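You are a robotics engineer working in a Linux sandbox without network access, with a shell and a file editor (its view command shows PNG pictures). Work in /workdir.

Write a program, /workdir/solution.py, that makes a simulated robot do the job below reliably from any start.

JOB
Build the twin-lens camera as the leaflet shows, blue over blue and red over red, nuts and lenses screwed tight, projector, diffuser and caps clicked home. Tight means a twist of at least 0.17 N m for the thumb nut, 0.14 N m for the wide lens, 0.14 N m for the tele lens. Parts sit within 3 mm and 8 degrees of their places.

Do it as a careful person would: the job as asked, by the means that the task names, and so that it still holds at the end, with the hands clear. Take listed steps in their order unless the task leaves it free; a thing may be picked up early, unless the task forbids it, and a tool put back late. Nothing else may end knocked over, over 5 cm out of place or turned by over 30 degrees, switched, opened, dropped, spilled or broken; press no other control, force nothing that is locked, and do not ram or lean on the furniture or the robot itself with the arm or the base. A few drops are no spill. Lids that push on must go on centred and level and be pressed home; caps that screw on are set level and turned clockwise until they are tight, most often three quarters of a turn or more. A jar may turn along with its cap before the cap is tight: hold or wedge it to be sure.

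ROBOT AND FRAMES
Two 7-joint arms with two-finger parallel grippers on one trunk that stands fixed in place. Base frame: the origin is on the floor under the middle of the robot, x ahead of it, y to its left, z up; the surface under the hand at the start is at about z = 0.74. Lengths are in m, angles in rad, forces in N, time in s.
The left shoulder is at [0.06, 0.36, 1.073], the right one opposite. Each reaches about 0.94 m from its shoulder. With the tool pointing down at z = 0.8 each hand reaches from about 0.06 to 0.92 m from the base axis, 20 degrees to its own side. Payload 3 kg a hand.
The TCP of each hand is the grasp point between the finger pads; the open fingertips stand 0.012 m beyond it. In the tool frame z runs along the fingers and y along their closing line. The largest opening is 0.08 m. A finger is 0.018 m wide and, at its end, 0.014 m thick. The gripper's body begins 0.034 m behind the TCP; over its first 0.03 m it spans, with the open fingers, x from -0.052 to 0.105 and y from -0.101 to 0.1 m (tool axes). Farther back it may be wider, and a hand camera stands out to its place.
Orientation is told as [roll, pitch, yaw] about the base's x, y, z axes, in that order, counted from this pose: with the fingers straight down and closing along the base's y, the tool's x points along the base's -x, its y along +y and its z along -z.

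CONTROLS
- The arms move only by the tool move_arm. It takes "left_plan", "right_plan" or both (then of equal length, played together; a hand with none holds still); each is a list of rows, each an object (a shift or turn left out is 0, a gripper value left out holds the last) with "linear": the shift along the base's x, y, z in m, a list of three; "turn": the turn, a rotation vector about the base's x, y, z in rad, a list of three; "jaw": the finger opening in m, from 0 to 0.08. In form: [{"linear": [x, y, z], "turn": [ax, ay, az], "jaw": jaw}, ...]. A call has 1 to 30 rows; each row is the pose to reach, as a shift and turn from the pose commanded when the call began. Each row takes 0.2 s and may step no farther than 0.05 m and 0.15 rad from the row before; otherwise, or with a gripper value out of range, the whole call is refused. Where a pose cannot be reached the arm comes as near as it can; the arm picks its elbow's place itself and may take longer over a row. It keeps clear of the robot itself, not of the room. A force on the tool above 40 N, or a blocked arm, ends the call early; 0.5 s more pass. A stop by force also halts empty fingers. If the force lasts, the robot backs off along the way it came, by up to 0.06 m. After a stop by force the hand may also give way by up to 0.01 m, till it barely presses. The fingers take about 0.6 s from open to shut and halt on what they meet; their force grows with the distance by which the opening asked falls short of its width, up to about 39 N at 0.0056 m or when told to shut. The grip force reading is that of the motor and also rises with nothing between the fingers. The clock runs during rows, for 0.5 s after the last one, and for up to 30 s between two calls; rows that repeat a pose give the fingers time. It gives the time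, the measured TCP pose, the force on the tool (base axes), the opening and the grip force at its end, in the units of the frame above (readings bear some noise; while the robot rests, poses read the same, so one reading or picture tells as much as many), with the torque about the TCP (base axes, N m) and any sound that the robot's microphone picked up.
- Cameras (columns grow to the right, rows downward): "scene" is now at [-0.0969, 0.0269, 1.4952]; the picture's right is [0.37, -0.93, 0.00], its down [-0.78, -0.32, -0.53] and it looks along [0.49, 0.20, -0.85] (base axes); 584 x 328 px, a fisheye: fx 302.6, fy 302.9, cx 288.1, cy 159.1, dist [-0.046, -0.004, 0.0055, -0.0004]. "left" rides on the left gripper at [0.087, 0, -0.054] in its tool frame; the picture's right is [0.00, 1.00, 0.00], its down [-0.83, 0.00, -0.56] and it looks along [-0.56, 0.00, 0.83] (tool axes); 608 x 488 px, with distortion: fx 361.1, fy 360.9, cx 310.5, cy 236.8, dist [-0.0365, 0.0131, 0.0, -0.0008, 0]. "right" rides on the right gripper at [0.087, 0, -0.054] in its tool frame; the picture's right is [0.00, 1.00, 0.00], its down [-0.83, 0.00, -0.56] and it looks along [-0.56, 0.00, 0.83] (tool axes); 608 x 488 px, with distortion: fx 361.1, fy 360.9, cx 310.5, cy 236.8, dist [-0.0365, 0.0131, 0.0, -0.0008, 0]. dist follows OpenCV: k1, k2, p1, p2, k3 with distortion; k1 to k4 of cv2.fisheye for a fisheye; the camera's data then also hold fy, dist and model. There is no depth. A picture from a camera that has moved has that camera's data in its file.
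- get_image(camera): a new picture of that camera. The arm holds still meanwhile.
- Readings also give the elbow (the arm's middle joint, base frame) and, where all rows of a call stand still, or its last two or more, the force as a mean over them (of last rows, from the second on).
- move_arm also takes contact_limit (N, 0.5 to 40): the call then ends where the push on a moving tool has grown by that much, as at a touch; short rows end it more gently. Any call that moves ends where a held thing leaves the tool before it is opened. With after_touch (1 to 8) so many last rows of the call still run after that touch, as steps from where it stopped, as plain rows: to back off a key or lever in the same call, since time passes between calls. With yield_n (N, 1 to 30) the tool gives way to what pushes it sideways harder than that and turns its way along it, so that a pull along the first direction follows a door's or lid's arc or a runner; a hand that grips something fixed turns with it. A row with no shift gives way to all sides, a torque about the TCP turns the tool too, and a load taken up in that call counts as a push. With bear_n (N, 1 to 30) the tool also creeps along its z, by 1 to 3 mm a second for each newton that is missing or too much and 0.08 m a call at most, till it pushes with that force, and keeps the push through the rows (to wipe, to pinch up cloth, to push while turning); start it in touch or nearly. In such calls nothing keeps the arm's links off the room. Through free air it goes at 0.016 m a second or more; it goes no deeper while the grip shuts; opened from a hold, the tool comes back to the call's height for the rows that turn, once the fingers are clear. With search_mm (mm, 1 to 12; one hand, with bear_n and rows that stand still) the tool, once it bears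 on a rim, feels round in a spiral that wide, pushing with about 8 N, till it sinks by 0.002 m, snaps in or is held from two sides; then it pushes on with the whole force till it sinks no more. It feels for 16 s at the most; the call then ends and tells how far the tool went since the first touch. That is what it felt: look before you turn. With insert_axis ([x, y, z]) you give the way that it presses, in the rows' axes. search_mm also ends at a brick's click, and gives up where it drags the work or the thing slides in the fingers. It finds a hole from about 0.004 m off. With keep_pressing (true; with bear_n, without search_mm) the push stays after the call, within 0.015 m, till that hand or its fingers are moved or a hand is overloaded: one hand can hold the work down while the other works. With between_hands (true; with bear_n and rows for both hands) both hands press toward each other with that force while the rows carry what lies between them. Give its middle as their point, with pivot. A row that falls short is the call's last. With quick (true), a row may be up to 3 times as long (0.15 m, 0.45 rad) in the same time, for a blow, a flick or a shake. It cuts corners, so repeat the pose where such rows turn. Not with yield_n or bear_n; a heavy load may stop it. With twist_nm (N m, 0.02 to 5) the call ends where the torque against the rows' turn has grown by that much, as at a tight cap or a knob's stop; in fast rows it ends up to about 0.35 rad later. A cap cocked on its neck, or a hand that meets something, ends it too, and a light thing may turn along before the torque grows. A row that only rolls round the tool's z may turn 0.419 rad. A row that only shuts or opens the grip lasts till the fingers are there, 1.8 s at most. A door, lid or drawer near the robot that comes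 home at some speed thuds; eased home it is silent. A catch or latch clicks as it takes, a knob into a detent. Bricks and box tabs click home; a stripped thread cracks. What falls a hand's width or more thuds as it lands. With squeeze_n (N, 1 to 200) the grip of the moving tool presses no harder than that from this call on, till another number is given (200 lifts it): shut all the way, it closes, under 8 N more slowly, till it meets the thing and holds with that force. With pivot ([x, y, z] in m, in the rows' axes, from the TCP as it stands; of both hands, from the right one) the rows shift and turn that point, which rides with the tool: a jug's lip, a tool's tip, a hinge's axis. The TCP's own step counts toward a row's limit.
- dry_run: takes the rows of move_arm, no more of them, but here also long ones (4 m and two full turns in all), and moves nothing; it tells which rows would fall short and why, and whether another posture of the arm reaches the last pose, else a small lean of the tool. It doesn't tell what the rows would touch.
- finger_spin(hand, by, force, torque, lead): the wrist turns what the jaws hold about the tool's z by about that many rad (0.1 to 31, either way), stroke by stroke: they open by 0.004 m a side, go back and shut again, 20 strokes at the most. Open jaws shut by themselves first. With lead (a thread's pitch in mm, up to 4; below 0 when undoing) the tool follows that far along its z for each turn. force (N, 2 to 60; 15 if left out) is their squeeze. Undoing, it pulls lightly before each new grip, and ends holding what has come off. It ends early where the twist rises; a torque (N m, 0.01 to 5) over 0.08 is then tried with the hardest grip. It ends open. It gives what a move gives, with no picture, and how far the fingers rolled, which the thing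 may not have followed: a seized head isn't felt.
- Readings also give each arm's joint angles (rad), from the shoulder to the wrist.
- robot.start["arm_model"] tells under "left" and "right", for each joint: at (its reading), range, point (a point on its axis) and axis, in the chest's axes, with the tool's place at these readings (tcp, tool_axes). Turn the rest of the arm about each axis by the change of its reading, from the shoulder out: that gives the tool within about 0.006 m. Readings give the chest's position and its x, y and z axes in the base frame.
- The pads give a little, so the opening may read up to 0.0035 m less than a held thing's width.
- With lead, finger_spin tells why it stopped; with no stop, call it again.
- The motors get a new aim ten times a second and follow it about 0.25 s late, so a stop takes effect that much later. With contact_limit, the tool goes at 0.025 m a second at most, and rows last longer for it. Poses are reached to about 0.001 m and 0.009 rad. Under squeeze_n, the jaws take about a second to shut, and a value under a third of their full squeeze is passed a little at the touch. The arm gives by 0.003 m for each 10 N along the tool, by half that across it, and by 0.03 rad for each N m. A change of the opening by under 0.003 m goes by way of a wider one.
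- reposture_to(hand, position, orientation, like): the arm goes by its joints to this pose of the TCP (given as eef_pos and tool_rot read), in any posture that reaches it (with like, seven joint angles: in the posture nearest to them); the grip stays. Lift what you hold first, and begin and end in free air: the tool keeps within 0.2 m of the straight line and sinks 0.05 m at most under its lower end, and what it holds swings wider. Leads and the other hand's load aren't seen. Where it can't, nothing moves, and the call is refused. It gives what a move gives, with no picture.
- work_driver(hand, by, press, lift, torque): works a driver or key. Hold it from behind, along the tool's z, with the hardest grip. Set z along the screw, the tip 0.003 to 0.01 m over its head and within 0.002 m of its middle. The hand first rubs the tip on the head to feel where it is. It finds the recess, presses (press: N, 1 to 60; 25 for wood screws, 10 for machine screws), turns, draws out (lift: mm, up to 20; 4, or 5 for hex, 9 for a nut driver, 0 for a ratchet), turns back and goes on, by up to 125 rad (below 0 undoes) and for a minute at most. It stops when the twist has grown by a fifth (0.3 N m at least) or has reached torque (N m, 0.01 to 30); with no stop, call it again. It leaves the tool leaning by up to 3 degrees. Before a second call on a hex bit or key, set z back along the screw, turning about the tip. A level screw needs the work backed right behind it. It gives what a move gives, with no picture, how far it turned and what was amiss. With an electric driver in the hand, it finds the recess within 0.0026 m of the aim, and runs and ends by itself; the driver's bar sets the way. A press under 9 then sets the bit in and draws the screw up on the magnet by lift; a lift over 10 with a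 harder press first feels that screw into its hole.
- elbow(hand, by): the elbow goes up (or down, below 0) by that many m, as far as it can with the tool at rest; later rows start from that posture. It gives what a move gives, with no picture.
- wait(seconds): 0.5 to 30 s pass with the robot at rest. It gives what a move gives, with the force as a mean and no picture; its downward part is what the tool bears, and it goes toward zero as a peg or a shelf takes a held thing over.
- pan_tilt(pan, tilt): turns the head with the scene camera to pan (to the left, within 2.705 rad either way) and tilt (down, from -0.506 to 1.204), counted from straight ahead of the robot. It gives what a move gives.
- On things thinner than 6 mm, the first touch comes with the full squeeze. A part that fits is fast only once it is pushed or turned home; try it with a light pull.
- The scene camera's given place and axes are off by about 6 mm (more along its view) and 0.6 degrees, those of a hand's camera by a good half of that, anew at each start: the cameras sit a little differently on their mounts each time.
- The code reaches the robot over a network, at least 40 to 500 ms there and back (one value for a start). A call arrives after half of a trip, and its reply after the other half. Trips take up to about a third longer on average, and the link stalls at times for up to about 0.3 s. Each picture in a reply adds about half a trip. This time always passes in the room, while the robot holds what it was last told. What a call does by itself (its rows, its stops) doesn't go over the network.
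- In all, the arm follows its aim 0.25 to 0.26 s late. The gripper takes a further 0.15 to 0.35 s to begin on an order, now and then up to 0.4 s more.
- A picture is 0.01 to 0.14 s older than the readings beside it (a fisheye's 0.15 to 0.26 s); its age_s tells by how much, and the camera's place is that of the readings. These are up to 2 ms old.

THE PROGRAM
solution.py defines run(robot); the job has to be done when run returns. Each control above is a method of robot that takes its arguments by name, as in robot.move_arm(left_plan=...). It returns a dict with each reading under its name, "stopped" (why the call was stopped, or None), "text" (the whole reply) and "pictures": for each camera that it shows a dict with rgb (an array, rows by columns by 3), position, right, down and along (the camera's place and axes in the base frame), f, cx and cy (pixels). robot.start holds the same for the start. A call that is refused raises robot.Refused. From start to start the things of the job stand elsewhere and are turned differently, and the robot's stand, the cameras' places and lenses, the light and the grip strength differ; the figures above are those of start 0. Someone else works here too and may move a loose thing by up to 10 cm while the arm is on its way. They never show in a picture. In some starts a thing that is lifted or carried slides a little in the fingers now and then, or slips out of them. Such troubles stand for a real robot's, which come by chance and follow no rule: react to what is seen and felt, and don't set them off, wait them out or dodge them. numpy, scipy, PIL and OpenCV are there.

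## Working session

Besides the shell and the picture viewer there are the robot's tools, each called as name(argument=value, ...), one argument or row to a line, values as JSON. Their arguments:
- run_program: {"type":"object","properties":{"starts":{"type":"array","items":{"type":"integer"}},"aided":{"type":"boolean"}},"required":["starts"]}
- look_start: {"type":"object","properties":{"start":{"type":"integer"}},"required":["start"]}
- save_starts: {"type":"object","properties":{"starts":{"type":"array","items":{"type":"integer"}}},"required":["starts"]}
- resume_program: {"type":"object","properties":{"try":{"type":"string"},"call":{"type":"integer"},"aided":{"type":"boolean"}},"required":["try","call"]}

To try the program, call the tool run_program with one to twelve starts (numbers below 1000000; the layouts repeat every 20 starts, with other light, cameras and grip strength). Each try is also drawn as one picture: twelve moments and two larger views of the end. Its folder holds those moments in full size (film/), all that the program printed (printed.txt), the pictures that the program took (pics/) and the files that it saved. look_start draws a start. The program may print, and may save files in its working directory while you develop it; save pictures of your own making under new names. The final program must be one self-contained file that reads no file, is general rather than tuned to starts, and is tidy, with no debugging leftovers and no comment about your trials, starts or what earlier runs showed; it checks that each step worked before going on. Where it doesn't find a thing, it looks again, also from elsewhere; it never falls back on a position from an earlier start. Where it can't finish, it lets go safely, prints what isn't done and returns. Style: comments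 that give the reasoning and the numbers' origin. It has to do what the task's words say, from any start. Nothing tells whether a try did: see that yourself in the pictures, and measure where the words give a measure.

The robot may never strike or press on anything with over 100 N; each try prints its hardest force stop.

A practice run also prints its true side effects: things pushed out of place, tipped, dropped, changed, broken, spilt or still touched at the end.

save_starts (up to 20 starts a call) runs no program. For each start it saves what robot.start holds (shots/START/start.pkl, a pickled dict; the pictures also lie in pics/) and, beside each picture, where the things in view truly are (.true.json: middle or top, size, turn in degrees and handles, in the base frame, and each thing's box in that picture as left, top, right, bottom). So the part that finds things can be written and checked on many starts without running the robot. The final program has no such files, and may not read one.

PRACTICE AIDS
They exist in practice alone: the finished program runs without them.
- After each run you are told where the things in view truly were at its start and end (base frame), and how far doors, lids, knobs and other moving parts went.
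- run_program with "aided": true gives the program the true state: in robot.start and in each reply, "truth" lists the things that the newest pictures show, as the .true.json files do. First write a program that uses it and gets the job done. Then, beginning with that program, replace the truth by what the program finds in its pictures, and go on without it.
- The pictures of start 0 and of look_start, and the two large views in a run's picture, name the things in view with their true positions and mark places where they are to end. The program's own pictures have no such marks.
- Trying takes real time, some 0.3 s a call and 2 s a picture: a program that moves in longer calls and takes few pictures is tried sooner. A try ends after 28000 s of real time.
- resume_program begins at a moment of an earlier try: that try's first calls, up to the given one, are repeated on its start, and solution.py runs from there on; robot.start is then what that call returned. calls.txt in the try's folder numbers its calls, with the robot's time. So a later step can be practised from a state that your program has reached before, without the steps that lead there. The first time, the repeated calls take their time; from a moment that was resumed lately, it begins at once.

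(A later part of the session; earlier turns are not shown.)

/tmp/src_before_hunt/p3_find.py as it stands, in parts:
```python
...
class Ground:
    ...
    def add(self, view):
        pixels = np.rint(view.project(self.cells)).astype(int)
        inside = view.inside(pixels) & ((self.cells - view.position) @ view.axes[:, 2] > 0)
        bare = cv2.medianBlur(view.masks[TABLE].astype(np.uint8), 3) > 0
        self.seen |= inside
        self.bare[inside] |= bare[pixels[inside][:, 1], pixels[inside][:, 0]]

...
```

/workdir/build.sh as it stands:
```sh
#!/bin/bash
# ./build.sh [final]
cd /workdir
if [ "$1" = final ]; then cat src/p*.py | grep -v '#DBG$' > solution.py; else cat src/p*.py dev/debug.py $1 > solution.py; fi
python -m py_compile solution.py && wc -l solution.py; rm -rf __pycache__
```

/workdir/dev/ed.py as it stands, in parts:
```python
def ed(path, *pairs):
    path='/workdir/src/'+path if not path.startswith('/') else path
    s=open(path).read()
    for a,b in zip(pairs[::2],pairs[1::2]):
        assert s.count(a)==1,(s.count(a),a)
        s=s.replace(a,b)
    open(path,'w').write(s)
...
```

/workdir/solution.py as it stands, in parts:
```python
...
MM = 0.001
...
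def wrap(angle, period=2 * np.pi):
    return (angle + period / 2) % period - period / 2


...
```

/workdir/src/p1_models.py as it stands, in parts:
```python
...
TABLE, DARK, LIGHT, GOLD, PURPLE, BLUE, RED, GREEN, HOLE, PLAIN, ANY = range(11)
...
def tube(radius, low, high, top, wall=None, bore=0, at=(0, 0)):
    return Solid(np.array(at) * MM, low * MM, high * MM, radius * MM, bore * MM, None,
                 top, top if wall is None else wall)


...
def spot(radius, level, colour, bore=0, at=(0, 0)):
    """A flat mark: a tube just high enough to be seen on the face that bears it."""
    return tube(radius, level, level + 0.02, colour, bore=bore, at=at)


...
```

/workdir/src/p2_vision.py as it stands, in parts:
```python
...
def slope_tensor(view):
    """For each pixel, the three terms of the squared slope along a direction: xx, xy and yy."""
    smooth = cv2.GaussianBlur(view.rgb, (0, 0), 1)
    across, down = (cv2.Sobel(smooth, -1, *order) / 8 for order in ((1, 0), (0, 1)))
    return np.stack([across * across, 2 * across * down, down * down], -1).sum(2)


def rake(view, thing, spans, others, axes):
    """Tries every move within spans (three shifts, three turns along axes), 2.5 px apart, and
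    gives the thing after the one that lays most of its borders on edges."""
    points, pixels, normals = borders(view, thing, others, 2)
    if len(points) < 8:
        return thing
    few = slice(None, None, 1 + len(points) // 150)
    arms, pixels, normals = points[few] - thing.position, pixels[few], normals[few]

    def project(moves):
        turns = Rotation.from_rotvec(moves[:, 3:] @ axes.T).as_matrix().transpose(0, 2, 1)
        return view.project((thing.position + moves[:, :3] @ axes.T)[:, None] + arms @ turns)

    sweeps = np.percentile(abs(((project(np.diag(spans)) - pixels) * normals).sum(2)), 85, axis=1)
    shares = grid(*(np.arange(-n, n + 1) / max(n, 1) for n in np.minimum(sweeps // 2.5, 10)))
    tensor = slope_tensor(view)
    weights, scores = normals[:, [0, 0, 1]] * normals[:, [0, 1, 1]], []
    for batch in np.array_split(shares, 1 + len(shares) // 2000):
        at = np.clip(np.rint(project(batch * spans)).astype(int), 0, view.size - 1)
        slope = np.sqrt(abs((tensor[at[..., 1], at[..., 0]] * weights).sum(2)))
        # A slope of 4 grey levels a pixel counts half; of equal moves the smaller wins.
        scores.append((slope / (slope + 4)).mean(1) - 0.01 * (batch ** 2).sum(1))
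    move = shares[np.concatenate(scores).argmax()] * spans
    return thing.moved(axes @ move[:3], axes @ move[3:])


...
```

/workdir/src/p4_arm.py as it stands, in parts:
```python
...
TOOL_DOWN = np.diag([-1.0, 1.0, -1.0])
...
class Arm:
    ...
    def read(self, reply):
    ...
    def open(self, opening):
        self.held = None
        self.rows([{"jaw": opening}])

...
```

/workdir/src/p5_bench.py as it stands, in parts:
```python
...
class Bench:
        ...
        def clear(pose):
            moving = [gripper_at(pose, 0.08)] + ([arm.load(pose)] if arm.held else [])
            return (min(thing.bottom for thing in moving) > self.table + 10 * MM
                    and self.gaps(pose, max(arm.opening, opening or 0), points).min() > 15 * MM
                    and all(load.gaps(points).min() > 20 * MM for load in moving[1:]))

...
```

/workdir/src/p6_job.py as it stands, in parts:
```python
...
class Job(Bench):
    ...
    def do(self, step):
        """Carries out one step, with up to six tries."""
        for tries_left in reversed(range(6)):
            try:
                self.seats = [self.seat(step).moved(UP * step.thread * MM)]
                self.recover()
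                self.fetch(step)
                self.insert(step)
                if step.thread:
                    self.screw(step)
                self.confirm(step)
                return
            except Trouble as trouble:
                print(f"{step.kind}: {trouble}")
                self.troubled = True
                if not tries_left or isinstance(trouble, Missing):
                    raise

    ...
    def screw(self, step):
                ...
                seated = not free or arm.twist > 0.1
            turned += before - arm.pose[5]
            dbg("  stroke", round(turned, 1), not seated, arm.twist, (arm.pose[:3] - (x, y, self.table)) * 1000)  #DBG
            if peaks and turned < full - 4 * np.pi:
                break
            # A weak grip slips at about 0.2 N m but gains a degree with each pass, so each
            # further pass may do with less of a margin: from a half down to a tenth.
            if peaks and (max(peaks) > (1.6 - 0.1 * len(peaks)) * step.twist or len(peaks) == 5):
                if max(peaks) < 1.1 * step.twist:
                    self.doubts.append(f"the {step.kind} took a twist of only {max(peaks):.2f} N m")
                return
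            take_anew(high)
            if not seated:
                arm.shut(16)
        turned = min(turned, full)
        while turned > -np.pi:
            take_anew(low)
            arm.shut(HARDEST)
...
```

resume_program(
  try="033_start156",
  call=1005,
  aided=true,
)

```text
start 156: the program ran to its end; ended at 1633 s after 64 calls; force stops 0; side effects: none; picture: runs/036_start156/film.png
truly, at the start (base frame, m): camera base middle [0.584, 0.017, 0.771], turned 28.0 degrees; sensor board middle [0.537, 0.494, 0.747], turned 121.0 degrees; light baffle middle [0.409, 0.223, 0.751], turned 80.0 degrees; spacer middle [0.724, -0.14, 0.755], turned 145.0 degrees; sensor board middle [0.417, 0.331, 0.747], turned -23.0 degrees; filter cell middle [0.609, 0.143, 0.747], turned 84.0 degrees; light baffle middle [0.421, 0.068, 0.751], turned -22.0 degrees; spacer middle [0.595, -0.371, 0.755], turned 144.0 degrees; front plate middle [0.586, 0.31, 0.759], turned -75.0 degrees; thumb nut middle [0.514, -0.114, 0.747], turned 96.0 degrees; thumb nut middle [0.643, -0.223, 0.747], turned 158.0 degrees; dot projector middle [0.447, -0.207, 0.753], turned 162.0 degrees; diffuser middle [0.58, -0.269, 0.749], turned 69.0 degrees; wide lens middle [0.585, -0.153, 0.76], turned -142.0 degrees; lens cap middle [0.375, -0.241, 0.746], turned 2.0 degrees; tele lens middle [0.723, -0.308, 0.77], turned 49.0 degrees
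truly, at the end (base frame, m): camera base middle [0.585, 0.017, 0.771], turned 27.0 degrees; sensor board middle [0.63, 0.04, 0.769], turned 27.0 degrees; light baffle middle [0.629, 0.04, 0.775], turned 15.0 degrees; spacer middle [0.498, -0.028, 0.773], turned 146.0 degrees; sensor board middle [0.541, -0.006, 0.769], turned -153.0 degrees; light baffle middle [0.541, -0.007, 0.775], turned -70.0 degrees; spacer middle [0.672, 0.061, 0.773], turned 144.0 degrees; front plate middle [0.585, 0.016, 0.793], turned 27.0 degrees; thumb nut middle [0.498, -0.028, 0.801], turned -131.0 degrees; thumb nut middle [0.672, 0.062, 0.801], turned 174.0 degrees; dot projector middle [0.585, 0.017, 0.773], turned 98.0 degrees; diffuser middle [0.585, 0.016, 0.798], turned -4.0 degrees; wide lens middle [0.541, -0.006, 0.814], turned 10.0 degrees; lens cap middle [0.541, -0.006, 0.831], turned -120.0 degrees; tele lens middle [0.63, 0.039, 0.824], turned -141.0 degrees; lens cap middle [0.63, 0.039, 0.851], turned -161.0 degrees
[2 0s] == red cap 50
[13 1522s]   unwind left 0.49 -> 0.108 [ 0.2  0.1  0.7 -2.  -2.  -4. ]
[15 1523s]   work [-0.3 -0.3  0. ] -0.0022 0.76 0.89 T[-0.4 -0.2 -0.1]yaw-0
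[15 1523s] seek red cap [612.  10.] 0.97 [615.8   7.9 799.4] 0 T[0.2 0.1 0.6]
[15 1523s]   drag left red cap [ 15.3 -37.    0. ] [   0.    11.5 -105. ]
[25 1562s]   unwind left -0.5 -> -0.038 [-0.2  0.   0.   0.  -5.   1. ]
[30 1572s]   unwind left 0.58 -> 0.122 [ 0.1 -0.3  0.4  4.  -2.   2. ]
[32 1573s]   work [-0.   0.1  0. ] -0.0013 0.76 0.98 T[-0.3 -0.3 -0.1]yaw0
[32 1573s] seek red cap [ 624. -102.] 0.99 [625.5 -99.9 746. ] 0 T[ 0.5 -0.1  0. ]
[36 1591s]   pick red cap [ 0.4 -0.7  0. ] 0.98 T[0.1 0.6 0.1]
[39 1593s]   pick red cap [-0.2  0.2  0. ] 0.98 T[0.3 0.4 0.1]
[45 1599s]   pick red cap [-0.4  0.3  0. ] 0.91 T[-0.3  0.2  0.1]
[45 1599s]   held [-0.4 -0.  14.4] 0.0368 T[-0.3  0.2  0.1]
[51 1611s]   grip [ 0.5 -0.  -0.2] [ 0.  -0.4 -0. ] 0.93 0.98 T[-0.2  0.5  0.6] T[-0.1 -0.   0.4]
[51 1611s]   work [-0.   0.3  0. ] 0.0024 0.71 0.89 T[-0.3 -0.6 -0.1]yaw-0
[51 1611s]   host [ 0.1 -1.1  0. ] 0.0 0.95
[54 1615s]   aim T[-0.2  0.6  0.6] T[-0.3 -0.6 -0.1]yaw-0
[55 1617s]   touch 1.1  T[-0.2 -0.2  0.5]
[57 1621s]   press 14 -0.2 heard: snap T[-0.2 -0.2 -0.2]
[61 1625s]   work [-0.2  0.   0. ] -0.0006 0.76 0.81 T[-0.1 -0.7 -0.1]yaw-0
[61 1625s]   confirm red cap [-0.4  0.9  0. ] 0.0 1.0 0.99 T[ 0.4 -0.9  0.6] T[0.1 0.  0.6]
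[63 1631s]   unwind left -0.39 -> -0.393 [ 0.2 -0.3  0.   0.   4.  -1. ]
[64 1633s]   unwind left -0.39 -> -0.391 [ 0.  -0.1  0.   0.   0.  -0. ]
The camera is built.
[64 1633s] real time 997 cpu 38
```

```bash
cd /workdir; grep -c "def drag" src/p6_job.py; ls /tmp/res158.py; ./build.sh /tmp/res158.py
```

```text
1
/tmp/res158.py
2008 solution.py
```

resume_program(
  try="033_start158",
  call=929,
  aided=true,
)

```text
start 158: the program ran to its end; ended at 1538 s after 94 calls; force stops 0; side effects: none; picture: runs/037_start158/film.png
truly, at the start (base frame, m): camera base middle [0.539, 0.203, 0.771], turned -94.0 degrees; sensor board middle [0.384, 0.341, 0.747], turned 41.0 degrees; filter cell middle [0.442, 0.286, 0.747], turned 167.0 degrees; light baffle middle [0.483, 0.415, 0.751], turned 138.0 degrees; spacer middle [0.581, 0.029, 0.755], turned 154.0 degrees; sensor board middle [0.367, 0.145, 0.747], turned 134.0 degrees; filter cell middle [0.647, 0.296, 0.747], turned -17.0 degrees; light baffle middle [0.409, 0.478, 0.751], turned -75.0 degrees; spacer middle [0.702, 0.176, 0.755], turned -136.0 degrees; front plate middle [0.596, 0.532, 0.759], turned -115.0 degrees; thumb nut middle [0.441, 0.116, 0.747], turned -1.0 degrees; thumb nut middle [0.607, -0.042, 0.747], turned -27.0 degrees; dot projector middle [0.494, -0.119, 0.753], turned -67.0 degrees; diffuser middle [0.457, 0.232, 0.749], turned -66.0 degrees; wide lens middle [0.661, 0.122, 0.76], turned -178.0 degrees; lens cap middle [0.336, 0.054, 0.746], turned 124.0 degrees
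truly, at the end (base frame, m): camera base middle [0.528, 0.2, 0.771], turned -103.0 degrees; sensor board middle [0.539, 0.249, 0.769], turned 77.0 degrees; spacer middle [0.506, 0.104, 0.773], turned -115.0 degrees; sensor board middle [0.517, 0.151, 0.769], turned 77.0 degrees; light baffle middle [0.518, 0.152, 0.775], turned -131.0 degrees; front plate middle [0.528, 0.199, 0.793], turned -103.0 degrees; thumb nut middle [0.506, 0.104, 0.801], turned 21.0 degrees; diffuser middle [0.528, 0.199, 0.798], turned -73.0 degrees; wide lens middle [0.539, 0.248, 0.814], turned -77.0 degrees; lens cap middle [0.539, 0.248, 0.831], turned 144.0 degrees; tele lens middle [0.517, 0.15, 0.824], turned 161.0 degrees; lens cap middle [0.517, 0.15, 0.851], turned 126.0 degrees; leaflet middle [0.831, 0.299, 0.873], turned -89.0 degrees; plate rest middle [0.596, 0.532, 0.747], turned -115.0 degrees
.5 834.3] 27 T[-0.   0.5  0.7]tilt27
[14 1406s]   shift left blue cap 27 [   0.    -0.  -101.4] 45.6 [26.9  1.   1. ]
[17 1428s]   pick blue cap [0.1 0.1 0. ] 0.92 T[-0.1  0.4  0.7]tilt27
[20 1430s]   pick blue cap [ 0.  -0.3  0. ] 1.0 T[-0.1  0.7  0.7]tilt27
[30 1441s]   held [-4.3  0.8 12.8] 0.0451 T[-1.1 -0.3  0.7]tilt27
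[31 1442s]   set down left blue cap [403.1 240.2 756.1] [   0.    26.9 -115.5] 0.01 True
[42 1460s]   pick blue cap [-0.6 -2.3  0. ] 1.0 T[-0.1 -0.5  0.1]
[45 1463s]   pick blue cap [ 0.3 -0.   0. ] 1.0 T[-0.4 -0.5  0.1]
[49 1467s]   pick blue cap [0.4 0.1 0. ] 1.0 T[ 0.2 -0.6  0.1]
[49 1467s]   held [ 0.2  0.3 15.5] 0.0455 T[ 0.2 -0.6  0.1]
[54 1475s]   grip [-0.4  0.   0.3] [ 0.  -0.4 -0. ] 0.93 0.99 T[0.4 0.3 0.1] T[0.3 0.6 0.5]
[54 1475s]   work [-0.1  0.   0. ] 0.0012 0.78 0.87 T[-0.6  0.  -0.1]yaw-0
[54 1475s]   host [ 0.5 -0.9  0. ] 0.0 0.78
[57 1480s]   aim T[ 0.2 -0.6 -0.1] T[-0.6  0.  -0.1]yaw-0
[58 1481s]   touch 7.6  T[0.4 0.4 0. ]
[59 1484s]   STOP stopped in row 2 (left hand): it sank and bears again, or is held from two sides; the commanded pose is now the measured one [539.3 247.8 840.   -0.1  -0.7 -63.8]
[59 1484s]   search -0.0 heard: snap T[-0.2  0.1  0.7]tilt1
[63 1487s]   work [0.  0.2 0. ] -0.0009 0.8 0.99 T[-0.6 -0.2 -0.1]yaw-0
[63 1487s]   confirm blue cap [-0.4  0.6  0. ] 0.0 1.0 0.99 T[-0.1 -0.5  0.6] T[-0.6  0.1  0.6]
[63 1487s] == red cap 50
[67 1494s]   pick red cap [-0.9  0.3  0. ] 0.99 T[-0.5 -0.9  0.1]
[70 1496s]   pick red cap [-0.3 -0.3  0. ] 1.0 T[-0.2 -0.5  0.1]
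[76 1503s]   pick red cap [ 0.2 -0.2  0. ] 0.98 T[-0.4 -0.3  0.1]
[76 1503s]   held [ 0.   0.2 14. ] 0.0366 T[-0.4 -0.3  0.1]
[81 1512s]   grip [-0.2  0.   0.1] [ 0.  -0.6  0. ] 0.89 0.99 T[-0.2  0.  -0.2] T[-0.3  0.1 -0.1]
[81 1512s]   work [-0.2  0.1  0. ] 0.0006 0.78 0.98 T[-0.4 -0.3 -0.1]yaw-0
[81 1512s]   host [-0.  -0.8  0. ] 0.0 0.98
[85 1518s]   aim T[ 0.3 -0.2 -0.2] T[-0.4 -0.3 -0.1]yaw-0
[86 1520s]   touch 2.0  T[ 0.5 -0.5 -0.3]
[87 1526s]   STOP stopped in row 2 (left hand): it sank and bears again, or is held from two sides; the commanded pose is now the measured one [518.3 150.8 859.5  -0.2  -0.4 -69.5]
[87 1526s]   search 1.0  T[-0.3 -0.7  0.6]tilt1
[89 1529s]   press 14 0.0 heard: snap T[-0.2 -0.1  0.6]tilt1
[93 1534s]   work [ 0.6 -0.4  0. ] 0.0045 0.8 0.98 T[-0.   0.1 -0.1]yaw-0
[93 1534s]   confirm red cap [-0.5  0.9  0. ] 0.0 0.97 0.99 T[ 0.1 -0.8  0.6] T[-0.4  0.1  0.6]
The camera is built.
[94 1538s] real time 1000 cpu 29
```

```bash
cd /workdir; for f in src/p*.py; do grep -v '#DBG$' $f | awk -v f=$f 'length>100{print f": "length": "$0}'; done; ./build.sh final; python -m pyflakes solution.py 2>&1 | head; grep -n -i "dbg\|start [0-9]\|trial\|earlier\|run [0-9]" solution.py | head; ./build.sh
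```

```text
src/p1_models.py: 101:              tube(15.8, 13.3, 58.4, DARK), tube(13.9, 58.4, 60.2, RED, DARK), spot(11.6, 60.2, ANY)],
src/p3_find.py: 101:         return np.pad(self.inland, 1)[tuple(np.clip(at, 0, np.add(self.inland.shape, 1)).T)] > 6 * MM
src/p3b_fallen.py: 101:         slopes = np.sqrt(abs(slope_tensor(view) @ (normals[:, [0, 0, 1]] * normals[:, [0, 1, 1]]).T))
src/p4_arm.py: 101:     return np.r_[position - turn @ TOOL_DOWN @ held.position, roll, pitch, yaw + wrap(heading - yaw)]
src/p5_bench.py: 101:         """Whether the part is upright on the table, or the plate level on the table or its rails."""
src/p5_bench.py: 101:                 holds += [(2 * part.solids[0].half[0], 0.1, np.sqrt(1.000001 - max(along[:2]) ** 2))]
src/p5_bench.py: 105:             good &= abs(np.linalg.norm((self.ground.cells - arm.shoulder)[..., :2], axis=2) - 0.53) < 0.2
src/p6_job.py: 103:             # A fallen part was measured from three sides; a fifth of its edges show it is still there.
1917 solution.py
python3.13: No module named pyflakes
1993 solution.py
```

```bash
cd /workdir/dev; cat > /tmp/e.py <<'E'
from ed import *
ed('p1_models.py','''             tube(15.8, 13.3, 58.4, DARK), tube(13.9, 58.4, 60.2, RED, DARK), spot(11.6, 60.2, ANY)],
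''','''             tube(15.8, 13.3, 58.4, DARK), tube(13.9, 58.4, 60.2, RED, DARK),
             spot(11.6, 60.2, ANY)],
''')
ed('p3_find.py','''        return np.pad(self.inland, 1)[tuple(np.clip(at, 0, np.add(self.inland.shape, 1)).T)] > 6 * MM
''','''        at = np.clip(at, 0, np.add(self.inland.shape, 1))
        return np.pad(self.inland, 1)[tuple(at.T)] > 6 * MM
''')
ed('p3b_fallen.py','''        slopes = np.sqrt(abs(slope_tensor(view) @ (normals[:, [0, 0, 1]] * normals[:, [0, 1, 1]]).T))
''','''        slopes = np.sqrt(abs(slope_tensor(view) @ squares(normals).T))
''')
ed('p2_vision.py','''    weights, scores = normals[:, [0, 0, 1]] * normals[:, [0, 1, 1]], []
''','''    weights, scores = squares(normals), []
''','''def rake(view''','''def squares(directions):
    """The weights of those three terms for each of the directions."""
    return directions[:, [0, 0, 1]] * directions[:, [0, 1, 1]]


def rake(view''')
ed('p4_arm.py','''    return np.r_[position - turn @ TOOL_DOWN @ held.position, roll, pitch, yaw + wrap(heading - yaw)]
''','''    position = position - turn @ TOOL_DOWN @ held.position
    return np.r_[position, roll, pitch, yaw + wrap(heading - yaw)]
''')
ed('p5_bench.py','''        """Whether the part is upright on the table, or the plate level on the table or its rails."""
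''','''        """Whether the part is upright on the table; the plate may also be on its rails."""
''','''                holds += [(2 * part.solids[0].half[0], 0.1, np.sqrt(1.000001 - max(along[:2]) ** 2))]
''','''                holds += [(2 * part.solids[0].half[0], 0.1, np.hypot(min(along[:2]), along[2]))]
''','''            good &= abs(np.linalg.norm((self.ground.cells - arm.shoulder)[..., :2], axis=2) - 0.53) < 0.2
''','''            out = np.linalg.norm((self.ground.cells - arm.shoulder)[..., :2], axis=2)
            good &= (out > 0.33) & (out < 0.73)
''')
ed('p6_job.py','''            # A fallen part was measured from three sides; a fifth of its edges show it is still there.
''','''            # A fallen part was measured from three sides; a fifth of its edges will do here.
''','''                if max(peaks) < 1.1 * step.twist:
''','''                if max(peaks) < step.twist:
''','''    except Trouble as trouble:
        print(f"Stopped: {trouble}. Not done''','''    except Exception as trouble:  # Whatever it is, the hands have to let go and get clear.
        job.troubled = True
        print(f"Stopped: {trouble}. Not done''')
E
./py /tmp/e.py; cd ..; grep -n "\[0, 0, 1\]\]" src/*; ./build.sh final; awk 'length>100' solution.py; python - <<'E'
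import ast,re,collections
src=open('/workdir/solution.py').read(); t=ast.parse(src)
names=[n.name for n in ast.walk(t) if isinstance(n,(ast.FunctionDef,ast.ClassDef))]+[x.id for n in t.body if isinstance(n,ast.Assign) for tg in n.targets for x in ast.walk(tg) if isinstance(x,ast.Name)]
for n in names:
    if len(re.findall(r'\b'+n+r'\b',src))<2: print('unused',n)
for f in ast.walk(t):
    if isinstance(f,ast.FunctionDef):
        st={x.id for x in ast.walk(f) if isinstance(x,ast.Name) and isinstance(x.ctx,ast.Store)}|{a.arg for a in f.args.args}
        ld={x.id for x in ast.walk(f) if isinstance(x,ast.Name) and isinstance(x.ctx,ast.Load)}
        u=st-ld-{'_','self'}
        if u: print(f.name,u)
at=collections.Counter((x.attr,type(x.ctx).__name__) for x in ast.walk(t) if isinstance(x,ast.Attribute))
print([a for a,c in at if c=='Store' and (a,'Load') not in at])
E
./build.sh
```

```text
src/p2_vision.py:254:    return directions[:, [0, 0, 1]] * directions[:, [0, 1, 1]]
1927 solution.py
[]
2003 solution.py
```

```bash
cd /workdir; ./build.sh final; cp solution.py /workdir/dev/final_a.py; md5sum solution.py
```

```text
1927 solution.py
92b8fe17e10cb331308b709e801d2f93  solution.py
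```

run_program(
  starts=[200,207,208,209,201,202,203,204,205,206],
)

```text
start 200: the program ran to its end; ended at 1308 s after 886 calls; force stops 0; side effects: none; picture: runs/038_start200/film.png
truly, at the start (base frame, m): camera base middle [0.451, 0.345, 0.771], turned -79.0 degrees; sensor board middle [0.389, 0.515, 0.747], turned 156.0 degrees; filter cell middle [0.673, 0.369, 0.747], turned 92.0 degrees; light baffle middle [0.473, 0.534, 0.751], turned -146.0 degrees; spacer middle [0.642, -0.172, 0.755], turned 45.0 degrees; sensor board middle [0.674, 0.262, 0.747], turned -57.0 degrees; light baffle middle [0.55, 0.546, 0.751], turned 112.0 degrees; front plate middle [0.655, 0.513, 0.759], turned -88.0 degrees; thumb nut middle [0.548, 0.029, 0.747], turned -106.0 degrees; thumb nut middle [0.583, -0.062, 0.747], turned -129.0 degrees; dot projector middle [0.691, -0.233, 0.753], turned 89.0 degrees; diffuser middle [0.612, 0.235, 0.749], turned 86.0 degrees; wide lens middle [0.701, -0.045, 0.76], turned 91.0 degrees; lens cap middle [0.49, -0.211, 0.746], turned -66.0 degrees; tele lens middle [0.478, -0.009, 0.77], turned 12.0 degrees; lens cap middle [0.363, 0.001, 0.746], turned -135.0 degrees
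truly, at the end (base frame, m): camera base middle [0.449, 0.344, 0.771], turned -81.0 degrees; spacer middle [0.464, 0.247, 0.773], turned 87.0 degrees; sensor board middle [0.457, 0.295, 0.769], turned -81.0 degrees; front plate middle [0.448, 0.345, 0.793], turned -81.0 degrees; thumb nut middle [0.464, 0.248, 0.801], turned -28.0 degrees; diffuser middle [0.448, 0.345, 0.798], turned 81.0 degrees; lens cap middle [0.44, 0.394, 0.831], turned 56.0 degrees; tele lens middle [0.456, 0.295, 0.824], turned -171.0 degrees; lens cap middle [0.456, 0.295, 0.851], turned -97.0 degrees; leaflet middle [0.841, 0.325, 0.873], turned -83.0 degrees; plate rest middle [0.655, 0.513, 0.747], turned -88.0 degrees
The camera is built.

start 207: the program ran to its end; ended at 1271 s after 927 calls; force stops 0; side effects: none; picture: runs/038_start207/film.png
truly, at the start (base frame, m): camera base middle [0.562, 0.229, 0.771], turned 1.0 degrees; sensor board middle [0.403, 0.056, 0.747], turned -107.0 degrees; light baffle middle [0.461, 0.353, 0.751], turned 10.0 degrees; sensor board middle [0.612, 0.111, 0.747], turned -55.0 degrees; filter cell middle [0.425, 0.431, 0.747], turned 160.0 degrees; light baffle middle [0.384, 0.36, 0.751], turned -130.0 degrees; spacer middle [0.536, 0.423, 0.755], turned -26.0 degrees; front plate middle [0.619, 0.467, 0.759], turned -85.0 degrees; thumb nut middle [0.512, 0.102, 0.747], turned -104.0 degrees; thumb nut middle [0.325, -0.162, 0.747], turned 128.0 degrees; dot projector middle [0.653, -0.196, 0.753], turned 65.0 degrees; diffuser middle [0.336, 0.002, 0.749], turned 178.0 degrees; wide lens middle [0.424, -0.076, 0.76], turned -161.0 degrees; lens cap middle [0.389, 0.18, 0.746], turned 138.0 degrees; tele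 lens middle [0.424, -0.217, 0.77], turned -46.0 degrees; lens cap middle [0.521, -0.034, 0.746], turned 36.0 degrees
truly, at the end (base frame, m): camera base middle [0.558, 0.231, 0.771], turned 0.0 degrees; sensor board middle [0.607, 0.23, 0.769], turned 0.0 degrees; light baffle middle [0.507, 0.231, 0.775], turned 67.0 degrees; spacer middle [0.656, 0.231, 0.773], turned -118.0 degrees; sensor board middle [0.507, 0.231, 0.769], turned 0.0 degrees; light baffle middle [0.607, 0.23, 0.775], turned -76.0 degrees; spacer middle [0.46, 0.232, 0.773], turned -15.0 degrees; front plate middle [0.558, 0.231, 0.793], turned -1.0 degrees; thumb nut middle [0.46, 0.232, 0.801], turned -130.0 degrees; thumb nut middle [0.656, 0.231, 0.801], turned -131.0 degrees; dot projector middle [0.558, 0.231, 0.773], turned 136.0 degrees; diffuser middle [0.558, 0.231, 0.798], turned -139.0 degrees; wide lens middle [0.508, 0.231, 0.814], turned 20.0 degrees; lens cap middle [0.508, 0.231, 0.831], turned 97.0 degrees; tele lens middle [0.608, 0.23, 0.824], turned 179.0 degrees; lens cap middle [0.608, 0.23, 0.851], turned 61.0 degrees
The camera is built.

start 208: the program ran to its end; ended at 1678 s after 1251 calls; force stops 0; side effects: none; picture: runs/038_start208/film.png
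truly, at the start (base frame, m): camera base middle [0.545, 0.045, 0.771], turned -97.0 degrees; sensor board middle [0.406, 0.29, 0.747], turned 108.0 degrees; filter cell middle [0.438, 0.144, 0.747], turned -54.0 degrees; light baffle middle [0.756, 0.434, 0.751], turned 60.0 degrees; spacer middle [0.442, -0.1, 0.755], turned -56.0 degrees; sensor board middle [0.496, 0.205, 0.747], turned 22.0 degrees; filter cell middle [0.524, 0.339, 0.747], turned 165.0 degrees; light baffle middle [0.652, 0.177, 0.751], turned -148.0 degrees; spacer middle [0.717, -0.328, 0.755], turned 2.0 degrees; front plate middle [0.621, 0.377, 0.759], turned -83.0 degrees; thumb nut middle [0.764, -0.277, 0.747], turned -167.0 degrees; thumb nut middle [0.69, 0.075, 0.747], turned 100.0 degrees; dot projector middle [0.631, -0.025, 0.753], turned 76.0 degrees; diffuser middle [0.413, -0.251, 0.749], turned -3.0 degrees; wide lens middle [0.668, -0.184, 0.76], turned 78.0 degrees; lens cap middle [0.524, -0.329, 0.746], turned 67.0 degrees
truly, at the end (base frame, m): camera base middle [0.543, 0.046, 0.771], turned -98.0 degrees; sensor board middle [0.536, -0.004, 0.769], turned 82.0 degrees; sensor board middle [0.55, 0.095, 0.769], turned 82.0 degrees; spacer middle [0.529, -0.051, 0.773], turned 53.0 degrees; front plate middle [0.543, 0.045, 0.793], turned -98.0 degrees; thumb nut middle [0.529, -0.051, 0.801], turned 35.0 degrees; diffuser middle [0.543, 0.045, 0.798], turned 54.0 degrees; wide lens middle [0.55, 0.095, 0.814], turned -95.0 degrees; lens cap middle [0.55, 0.095, 0.831], turned 106.0 degrees; tele lens middle [0.536, -0.004, 0.824], turned 26.0 degrees; lens cap middle [0.536, -0.004, 0.851], turned 8.0 degrees; plate rest middle [0.621, 0.377, 0.747], turned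 -83.0 degrees
The camera is built.

start 209: the program ran to its end; ended at 1773 s after 1172 calls; force stops 0; side effects: none; picture: runs/038_start209/film.png
truly, at the start (base frame, m): camera base middle [0.492, -0.064, 0.771], turned -75.0 degrees; sensor board middle [0.391, 0.121, 0.747], turned -148.0 degrees; filter cell middle [0.736, 0.277, 0.747], turned 78.0 degrees; light baffle middle [0.4, 0.463, 0.751], turned 140.0 degrees; spacer middle [0.558, 0.196, 0.755], turned -59.0 degrees; sensor board middle [0.488, 0.34, 0.747], turned 173.0 degrees; filter cell middle [0.539, 0.241, 0.747], turned -82.0 degrees; light baffle middle [0.394, 0.253, 0.751], turned 25.0 degrees; spacer middle [0.524, -0.223, 0.755], turned -169.0 degrees; front plate middle [0.609, 0.361, 0.759], turned -83.0 degrees; thumb nut middle [0.462, -0.332, 0.747], turned 174.0 degrees; thumb nut middle [0.653, -0.192, 0.747], turned 2.0 degrees; dot projector middle [0.679, -0.027, 0.753], turned -96.0 degrees; diffuser middle [0.442, -0.247, 0.749], turned -58.0 degrees; wide lens middle [0.55, 0.114, 0.76], turned -13.0 degrees; lens cap middle [0.583, -0.254, 0.746], turned -87.0 degrees
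truly, at the end (base frame, m): camera base middle [0.482, -0.058, 0.771], turned -80.0 degrees; spacer middle [0.499, -0.155, 0.773], turned -163.0 degrees; front plate middle [0.483, -0.059, 0.793], turned -81.0 degrees; thumb nut middle [0.499, -0.155, 0.801], turned -156.0 degrees; thumb nut middle [0.466, 0.038, 0.801], turned -80.0 degrees; diffuser middle [0.483, -0.059, 0.798], turned -52.0 degrees; wide lens middle [0.474, -0.01, 0.814], turned 125.0 degrees; lens cap middle [0.474, -0.01, 0.831], turned 57.0 degrees; tele lens middle [0.491, -0.108, 0.824], turned 42.0 degrees; lens cap middle [0.491, -0.108, 0.851], turned 51.0 degrees; plate rest middle [0.609, 0.361, 0.747], turned -83.0 degrees; highlighter middle [0.885, -0.39, 0.749], turned -65.0 degrees
The camera is built.

start 201: the program ran to its end; ended at 1366 s after 907 calls; force stops 0; side effects: none; picture: runs/038_start201/film.png
truly, at the start (base frame, m): camera base middle [0.57, 0.047, 0.771], turned -92.0 degrees; sensor board middle [0.484, 0.361, 0.747], turned 110.0 degrees; filter cell middle [0.541, 0.241, 0.747], turned 115.0 degrees; light baffle middle [0.406, 0.118, 0.751], turned -29.0 degrees; spacer middle [0.701, 0.043, 0.755], turned -13.0 degrees; sensor board middle [0.443, 0.44, 0.747], turned -153.0 degrees; filter cell middle [0.651, 0.083, 0.747], turned -154.0 degrees; light baffle middle [0.487, 0.107, 0.751], turned -102.0 degrees; spacer middle [0.692, -0.133, 0.755], turned -95.0 degrees; front plate middle [0.696, 0.357, 0.759], turned -77.0 degrees; thumb nut middle [0.374, -0.149, 0.747], turned -164.0 degrees; thumb nut middle [0.627, -0.103, 0.747], turned -31.0 degrees; dot projector middle [0.445, 0.049, 0.753], turned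 57.0 degrees; diffuser middle [0.463, -0.101, 0.749], turned -105.0 degrees; wide lens middle [0.601, -0.18, 0.76], turned 128.0 degrees; lens cap middle [0.685, -0.284, 0.746], turned -79.0 degrees
truly, at the end (base frame, m): camera base middle [0.562, 0.047, 0.771], turned -96.0 degrees; spacer middle [0.553, -0.05, 0.773], turned -61.0 degrees; front plate middle [0.563, 0.047, 0.793], turned -96.0 degrees; thumb nut middle [0.553, -0.051, 0.801], turned -35.0 degrees; diffuser middle [0.563, 0.047, 0.798], turned -79.0 degrees; wide lens middle [0.568, 0.097, 0.814], turned -57.0 degrees; lens cap middle [0.568, 0.097, 0.831], turned -17.0 degrees; tele lens middle [0.558, -0.002, 0.824], turned 18.0 degrees; lens cap middle [0.558, -0.002, 0.851], turned -121.0 degrees; plate rest middle [0.696, 0.357, 0.747], turned -77.0 degrees
wide: the wide left the fingers
The camera is built.

start 202: the program ran to its end; ended at 1594 s after 1002 calls; force stops 0; side effects: none; picture: runs/038_start202/film.png
truly, at the start (base frame, m): camera base middle [0.484, 0.245, 0.771], turned -105.0 degrees; sensor board middle [0.443, 0.429, 0.747], turned 73.0 degrees; filter cell middle [0.599, 0.229, 0.747], turned 171.0 degrees; light baffle middle [0.336, 0.528, 0.751], turned 57.0 degrees; spacer middle [0.465, -0.205, 0.755], turned 1.0 degrees; sensor board middle [0.412, 0.071, 0.747], turned 9.0 degrees; filter cell middle [0.467, 0.546, 0.747], turned 57.0 degrees; light baffle middle [0.506, 0.63, 0.751], turned -47.0 degrees; spacer middle [0.654, 0.106, 0.755], turned 145.0 degrees; front plate middle [0.614, 0.527, 0.759], turned -71.0 degrees; thumb nut middle [0.655, 0.215, 0.747], turned -151.0 degrees; thumb nut middle [0.498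, 0.053, 0.747], turned 60.0 degrees; dot projector middle [0.385, -0.051, 0.753], turned -178.0 degrees; diffuser middle [0.664, -0.052, 0.749], turned 13.0 degrees; wide lens middle [0.498, -0.111, 0.76], turned 101.0 degrees; lens cap middle [0.322, -0.098, 0.746], turned 119.0 degrees
truly, at the end (base frame, m): camera base middle [0.478, 0.242, 0.771], turned -108.0 degrees; sensor board middle [0.493, 0.29, 0.769], turned 72.0 degrees; light baffle middle [0.493, 0.29, 0.775], turned -18.0 degrees; sensor board middle [0.463, 0.194, 0.769], turned 72.0 degrees; light baffle middle [0.464, 0.194, 0.775], turned -117.0 degrees; spacer middle [0.508, 0.335, 0.773], turned 76.0 degrees; front plate middle [0.478, 0.242, 0.793], turned -108.0 degrees; thumb nut middle [0.508, 0.335, 0.801], turned -77.0 degrees; thumb nut middle [0.448, 0.149, 0.801], turned 169.0 degrees; diffuser middle [0.478, 0.242, 0.798], turned 70.0 degrees; wide lens middle [0.493, 0.29, 0.814], turned -83.0 degrees; lens cap middle [0.493, 0.29, 0.831], turned 170.0 degrees; tele lens middle [0.462, 0.195, 0.824], turned 155.0 degrees; lens cap middle [0.462, 0.195, 0.851], turned 109.0 degrees; plate rest middle [0.614, 0.527, 0.747], turned -71.0 degrees; leaflet middle [0.82, 0.223, 0.873], turned -91.0 degrees
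The camera is built.

start 203: the program ran to its end; ended at 1935 s after 1068 calls; force stops 0; side effects: none; picture: runs/038_start203/film.png
truly, at the start (base frame, m): camera base middle [0.595, 0.089, 0.771], turned -86.0 degrees; sensor board middle [0.444, 0.315, 0.747], turned -51.0 degrees; filter cell middle [0.545, 0.325, 0.747], turned -168.0 degrees; light baffle middle [0.445, 0.127, 0.751], turned 73.0 degrees; sensor board middle [0.495, -0.018, 0.747], turned -79.0 degrees; light baffle middle [0.552, 0.395, 0.751], turned -67.0 degrees; spacer middle [0.753, -0.15, 0.755], turned -162.0 degrees; front plate middle [0.656, 0.335, 0.759], turned -84.0 degrees; thumb nut middle [0.515, -0.336, 0.747], turned -165.0 degrees; thumb nut middle [0.642, -0.067, 0.747], turned 121.0 degrees; dot projector middle [0.581, -0.377, 0.753], turned -16.0 degrees; diffuser middle [0.653, -0.121, 0.749], turned 164.0 degrees; wide lens middle [0.802, -0.316, 0.76], turned 61.0 degrees; lens cap middle [0.523, -0.159, 0.746], turned 171.0 degrees; tele lens middle [0.401, -0.195, 0.77], turned 162.0 degrees; lens cap middle [0.393, 0.193, 0.746], turned -19.0 degrees
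truly, at the end (base frame, m): camera base middle [0.579, 0.083, 0.771], turned -95.0 degrees; spacer middle [0.571, -0.015, 0.773], turned -172.0 degrees; front plate middle [0.579, 0.082, 0.793], turned -95.0 degrees; thumb nut middle [0.571, -0.015, 0.801], turned 26.0 degrees; diffuser middle [0.579, 0.082, 0.798], turned 172.0 degrees; wide lens middle [0.583, 0.132, 0.814], turned -172.0 degrees; lens cap middle [0.583, 0.132, 0.831], turned -169.0 degrees; tele lens middle [0.575, 0.033, 0.824], turned -30.0 degrees; lens cap middle [0.575, 0.033, 0.851], turned -21.0 degrees; plate rest middle [0.656, 0.335, 0.747], turned -84.0 degrees
The camera is built.

start 204: the program ran to its end; ended at 1666 s after 1005 calls; force stops 0; side effects: none; picture: runs/038_start204/film.png
truly, at the start (base frame, m): camera base middle [0.545, 0.241, 0.771], turned -88.0 degrees; sensor board middle [0.378, 0.169, 0.747], turned 50.0 degrees; filter cell middle [0.692, 0.387, 0.747], turned -10.0 degrees; light baffle middle [0.401, 0.467, 0.751], turned 80.0 degrees; spacer middle [0.685, 0.119, 0.755], turned 92.0 degrees; sensor board middle [0.473, 0.673, 0.747], turned 81.0 degrees; filter cell middle [0.685, 0.251, 0.747], turned -127.0 degrees; light baffle middle [0.406, 0.347, 0.751], turned 36.0 degrees; spacer middle [0.531, -0.076, 0.755], turned 63.0 degrees; front plate middle [0.579, 0.528, 0.759], turned -101.0 degrees; thumb nut middle [0.577, 0.092, 0.747], turned 111.0 degrees; thumb nut middle [0.399, -0.068, 0.747], turned 46.0 degrees; dot projector middle [0.476, 0.12, 0.753], turned 3.0 degrees; diffuser middle [0.576, -0.212, 0.749], turned 8.0 degrees; wide lens middle [0.614, -0.287, 0.76], turned -166.0 degrees;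 lens cap middle [0.458, -0.019, 0.746], turned 0.0 degrees
truly, at the end (base frame, m): camera base middle [0.542, 0.234, 0.771], turned -93.0 degrees; spacer middle [0.537, 0.137, 0.773], turned 77.0 degrees; front plate middle [0.541, 0.235, 0.793], turned -93.0 degrees; thumb nut middle [0.537, 0.136, 0.801], turned 171.0 degrees; diffuser middle [0.541, 0.235, 0.798], turned 24.0 degrees; wide lens middle [0.543, 0.284, 0.814], turned 24.0 degrees; lens cap middle [0.543, 0.284, 0.831], turned 37.0 degrees; tele lens middle [0.539, 0.185, 0.824], turned 172.0 degrees; lens cap middle [0.539, 0.185, 0.851], turned -105.0 degrees; plate rest middle [0.579, 0.528, 0.747], turned -101.0 degrees; leaflet middle [0.871, 0.298, 0.873], turned -84.0 degrees
The camera is built.

start 205: the program ran to its end; ended at 1407 s after 900 calls; force stops 0; side effects: none; picture: runs/038_start205/film.png
truly, at the start (base frame, m): camera base middle [0.533, 0.24, 0.771], turned -172.0 degrees; sensor board middle [0.628, 0.372, 0.747], turned -64.0 degrees; filter cell middle [0.453, 0.48, 0.747], turned 35.0 degrees; light baffle middle [0.447, 0.381, 0.751], turned -33.0 degrees; spacer middle [0.573, 0.043, 0.755], turned -165.0 degrees; sensor board middle [0.592, 0.12, 0.747], turned -105.0 degrees; light baffle middle [0.54, 0.565, 0.751], turned -65.0 degrees; spacer middle [0.618, -0.173, 0.755], turned 72.0 degrees; front plate middle [0.64, 0.535, 0.759], turned -73.0 degrees; thumb nut middle [0.43, 0.053, 0.747], turned 6.0 degrees; thumb nut middle [0.484, -0.117, 0.747], turned -37.0 degrees; dot projector middle [0.631, 0.042, 0.753], turned -142.0 degrees; diffuser middle [0.452, -0.166, 0.749], turned -22.0 degrees; wide lens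 middle [0.553, 0.37, 0.76], turned -84.0 degrees; lens cap middle [0.689, 0.034, 0.746], turned 6.0 degrees; tele lens middle [0.747, 0.206, 0.77], turned -122.0 degrees
truly, at the end (base frame, m): camera base middle [0.521, 0.237, 0.771], turned -172.0 degrees; sensor board middle [0.472, 0.229, 0.769], turned -172.0 degrees; light baffle middle [0.57, 0.244, 0.775], turned 28.0 degrees; spacer middle [0.619, 0.251, 0.773], turned -105.0 degrees; sensor board middle [0.57, 0.244, 0.769], turned 8.0 degrees; light baffle middle [0.473, 0.229, 0.775], turned -30.0 degrees; front plate middle [0.522, 0.237, 0.793], turned -172.0 degrees; thumb nut middle [0.618, 0.251, 0.801], turned 140.0 degrees; thumb nut middle [0.424, 0.223, 0.801], turned 96.0 degrees; dot projector middle [0.521, 0.237, 0.773], turned -111.0 degrees; diffuser middle [0.522, 0.237, 0.798], turned 31.0 degrees; wide lens middle [0.571, 0.244, 0.814], turned 53.0 degrees; lens cap middle [0.571, 0.244, 0.831], turned 34.0 degrees; tele lens middle [0.472, 0.23, 0.824], turned 23.0 degrees; lens cap middle [0.472, 0.23, 0.851], turned -160.0 degrees; plate rest middle [0.64, 0.535, 0.747], turned -73.0 degrees
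board: there is no room to seat the board
The camera is built.

start 206: the program ran to its end; ended at 1391 s after 929 calls; force stops 0; side effects: none; picture: runs/038_start206/film.png
truly, at the start (base frame, m): camera base middle [0.602, 0.13, 0.771], turned -96.0 degrees; sensor board middle [0.435, 0.285, 0.747], turned -72.0 degrees; filter cell middle [0.489, 0.502, 0.747], turned 70.0 degrees; light baffle middle [0.367, 0.284, 0.751], turned 87.0 degrees; spacer middle [0.476, -0.142, 0.755], turned 133.0 degrees; sensor board middle [0.721, 0.071, 0.747], turned -14.0 degrees; filter cell middle [0.526, 0.236, 0.747], turned 99.0 degrees; light baffle middle [0.5, 0.318, 0.751], turned 43.0 degrees; spacer middle [0.482, 0.116, 0.755], turned 91.0 degrees; front plate middle [0.579, 0.408, 0.759], turned -87.0 degrees; thumb nut middle [0.408, 0.006, 0.747], turned 159.0 degrees; thumb nut middle [0.593, -0.082, 0.747], turned 155.0 degrees; dot projector middle [0.402, 0.177, 0.753], turned -2.0 degrees; diffuser middle [0.391, -0.212, 0.749], turned -82.0 degrees; wide lens middle [0.734, -0.222, 0.76], turned 150.0 degrees; lens cap middle [0.581, -0.175, 0.746], turned -57.0 degrees
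truly, at the end (base frame, m): camera base middle [0.601, 0.126, 0.771], turned -98.0 degrees; spacer middle [0.589, 0.029, 0.773], turned 151.0 degrees; front plate middle [0.602, 0.125, 0.793], turned -98.0 degrees; thumb nut middle [0.588, 0.029, 0.801], turned -119.0 degrees; diffuser middle [0.602, 0.125, 0.798], turned 7.0 degrees; wide lens middle [0.609, 0.175, 0.814], turned -21.0 degrees; lens cap middle [0.609, 0.175, 0.831], turned -30.0 degrees; tele lens middle [0.595, 0.076, 0.824], turned -43.0 degrees; lens cap middle [0.595, 0.076, 0.851], turned -53.0 degrees; plate rest middle [0.579, 0.408, 0.747], turned -87.0 degrees
The camera is built.
```

```bash
cd /workdir; ls runs/038_start200 runs/038_start200/film; ls runs/038_start200/pics | tail -4; python -c "
import cv2;print(cv2.imread('runs/038_start200/film.png').shape)"
```

```text
runs/038_start200:
calls.txt
film
film.png
pics
printed.txt
solution.py

runs/038_start200/film:
00_0s.png
01_43s.png
02_79s.png
03_135s.png
04_229s.png
05_317s.png
06_439s.png
07_607s.png
08_795s.png
09_979s.png
10_1147s.png
11_1308s.png
934_left.json
934_left.png
943_left.json
943_left.png
(1000, 1280, 3)
```

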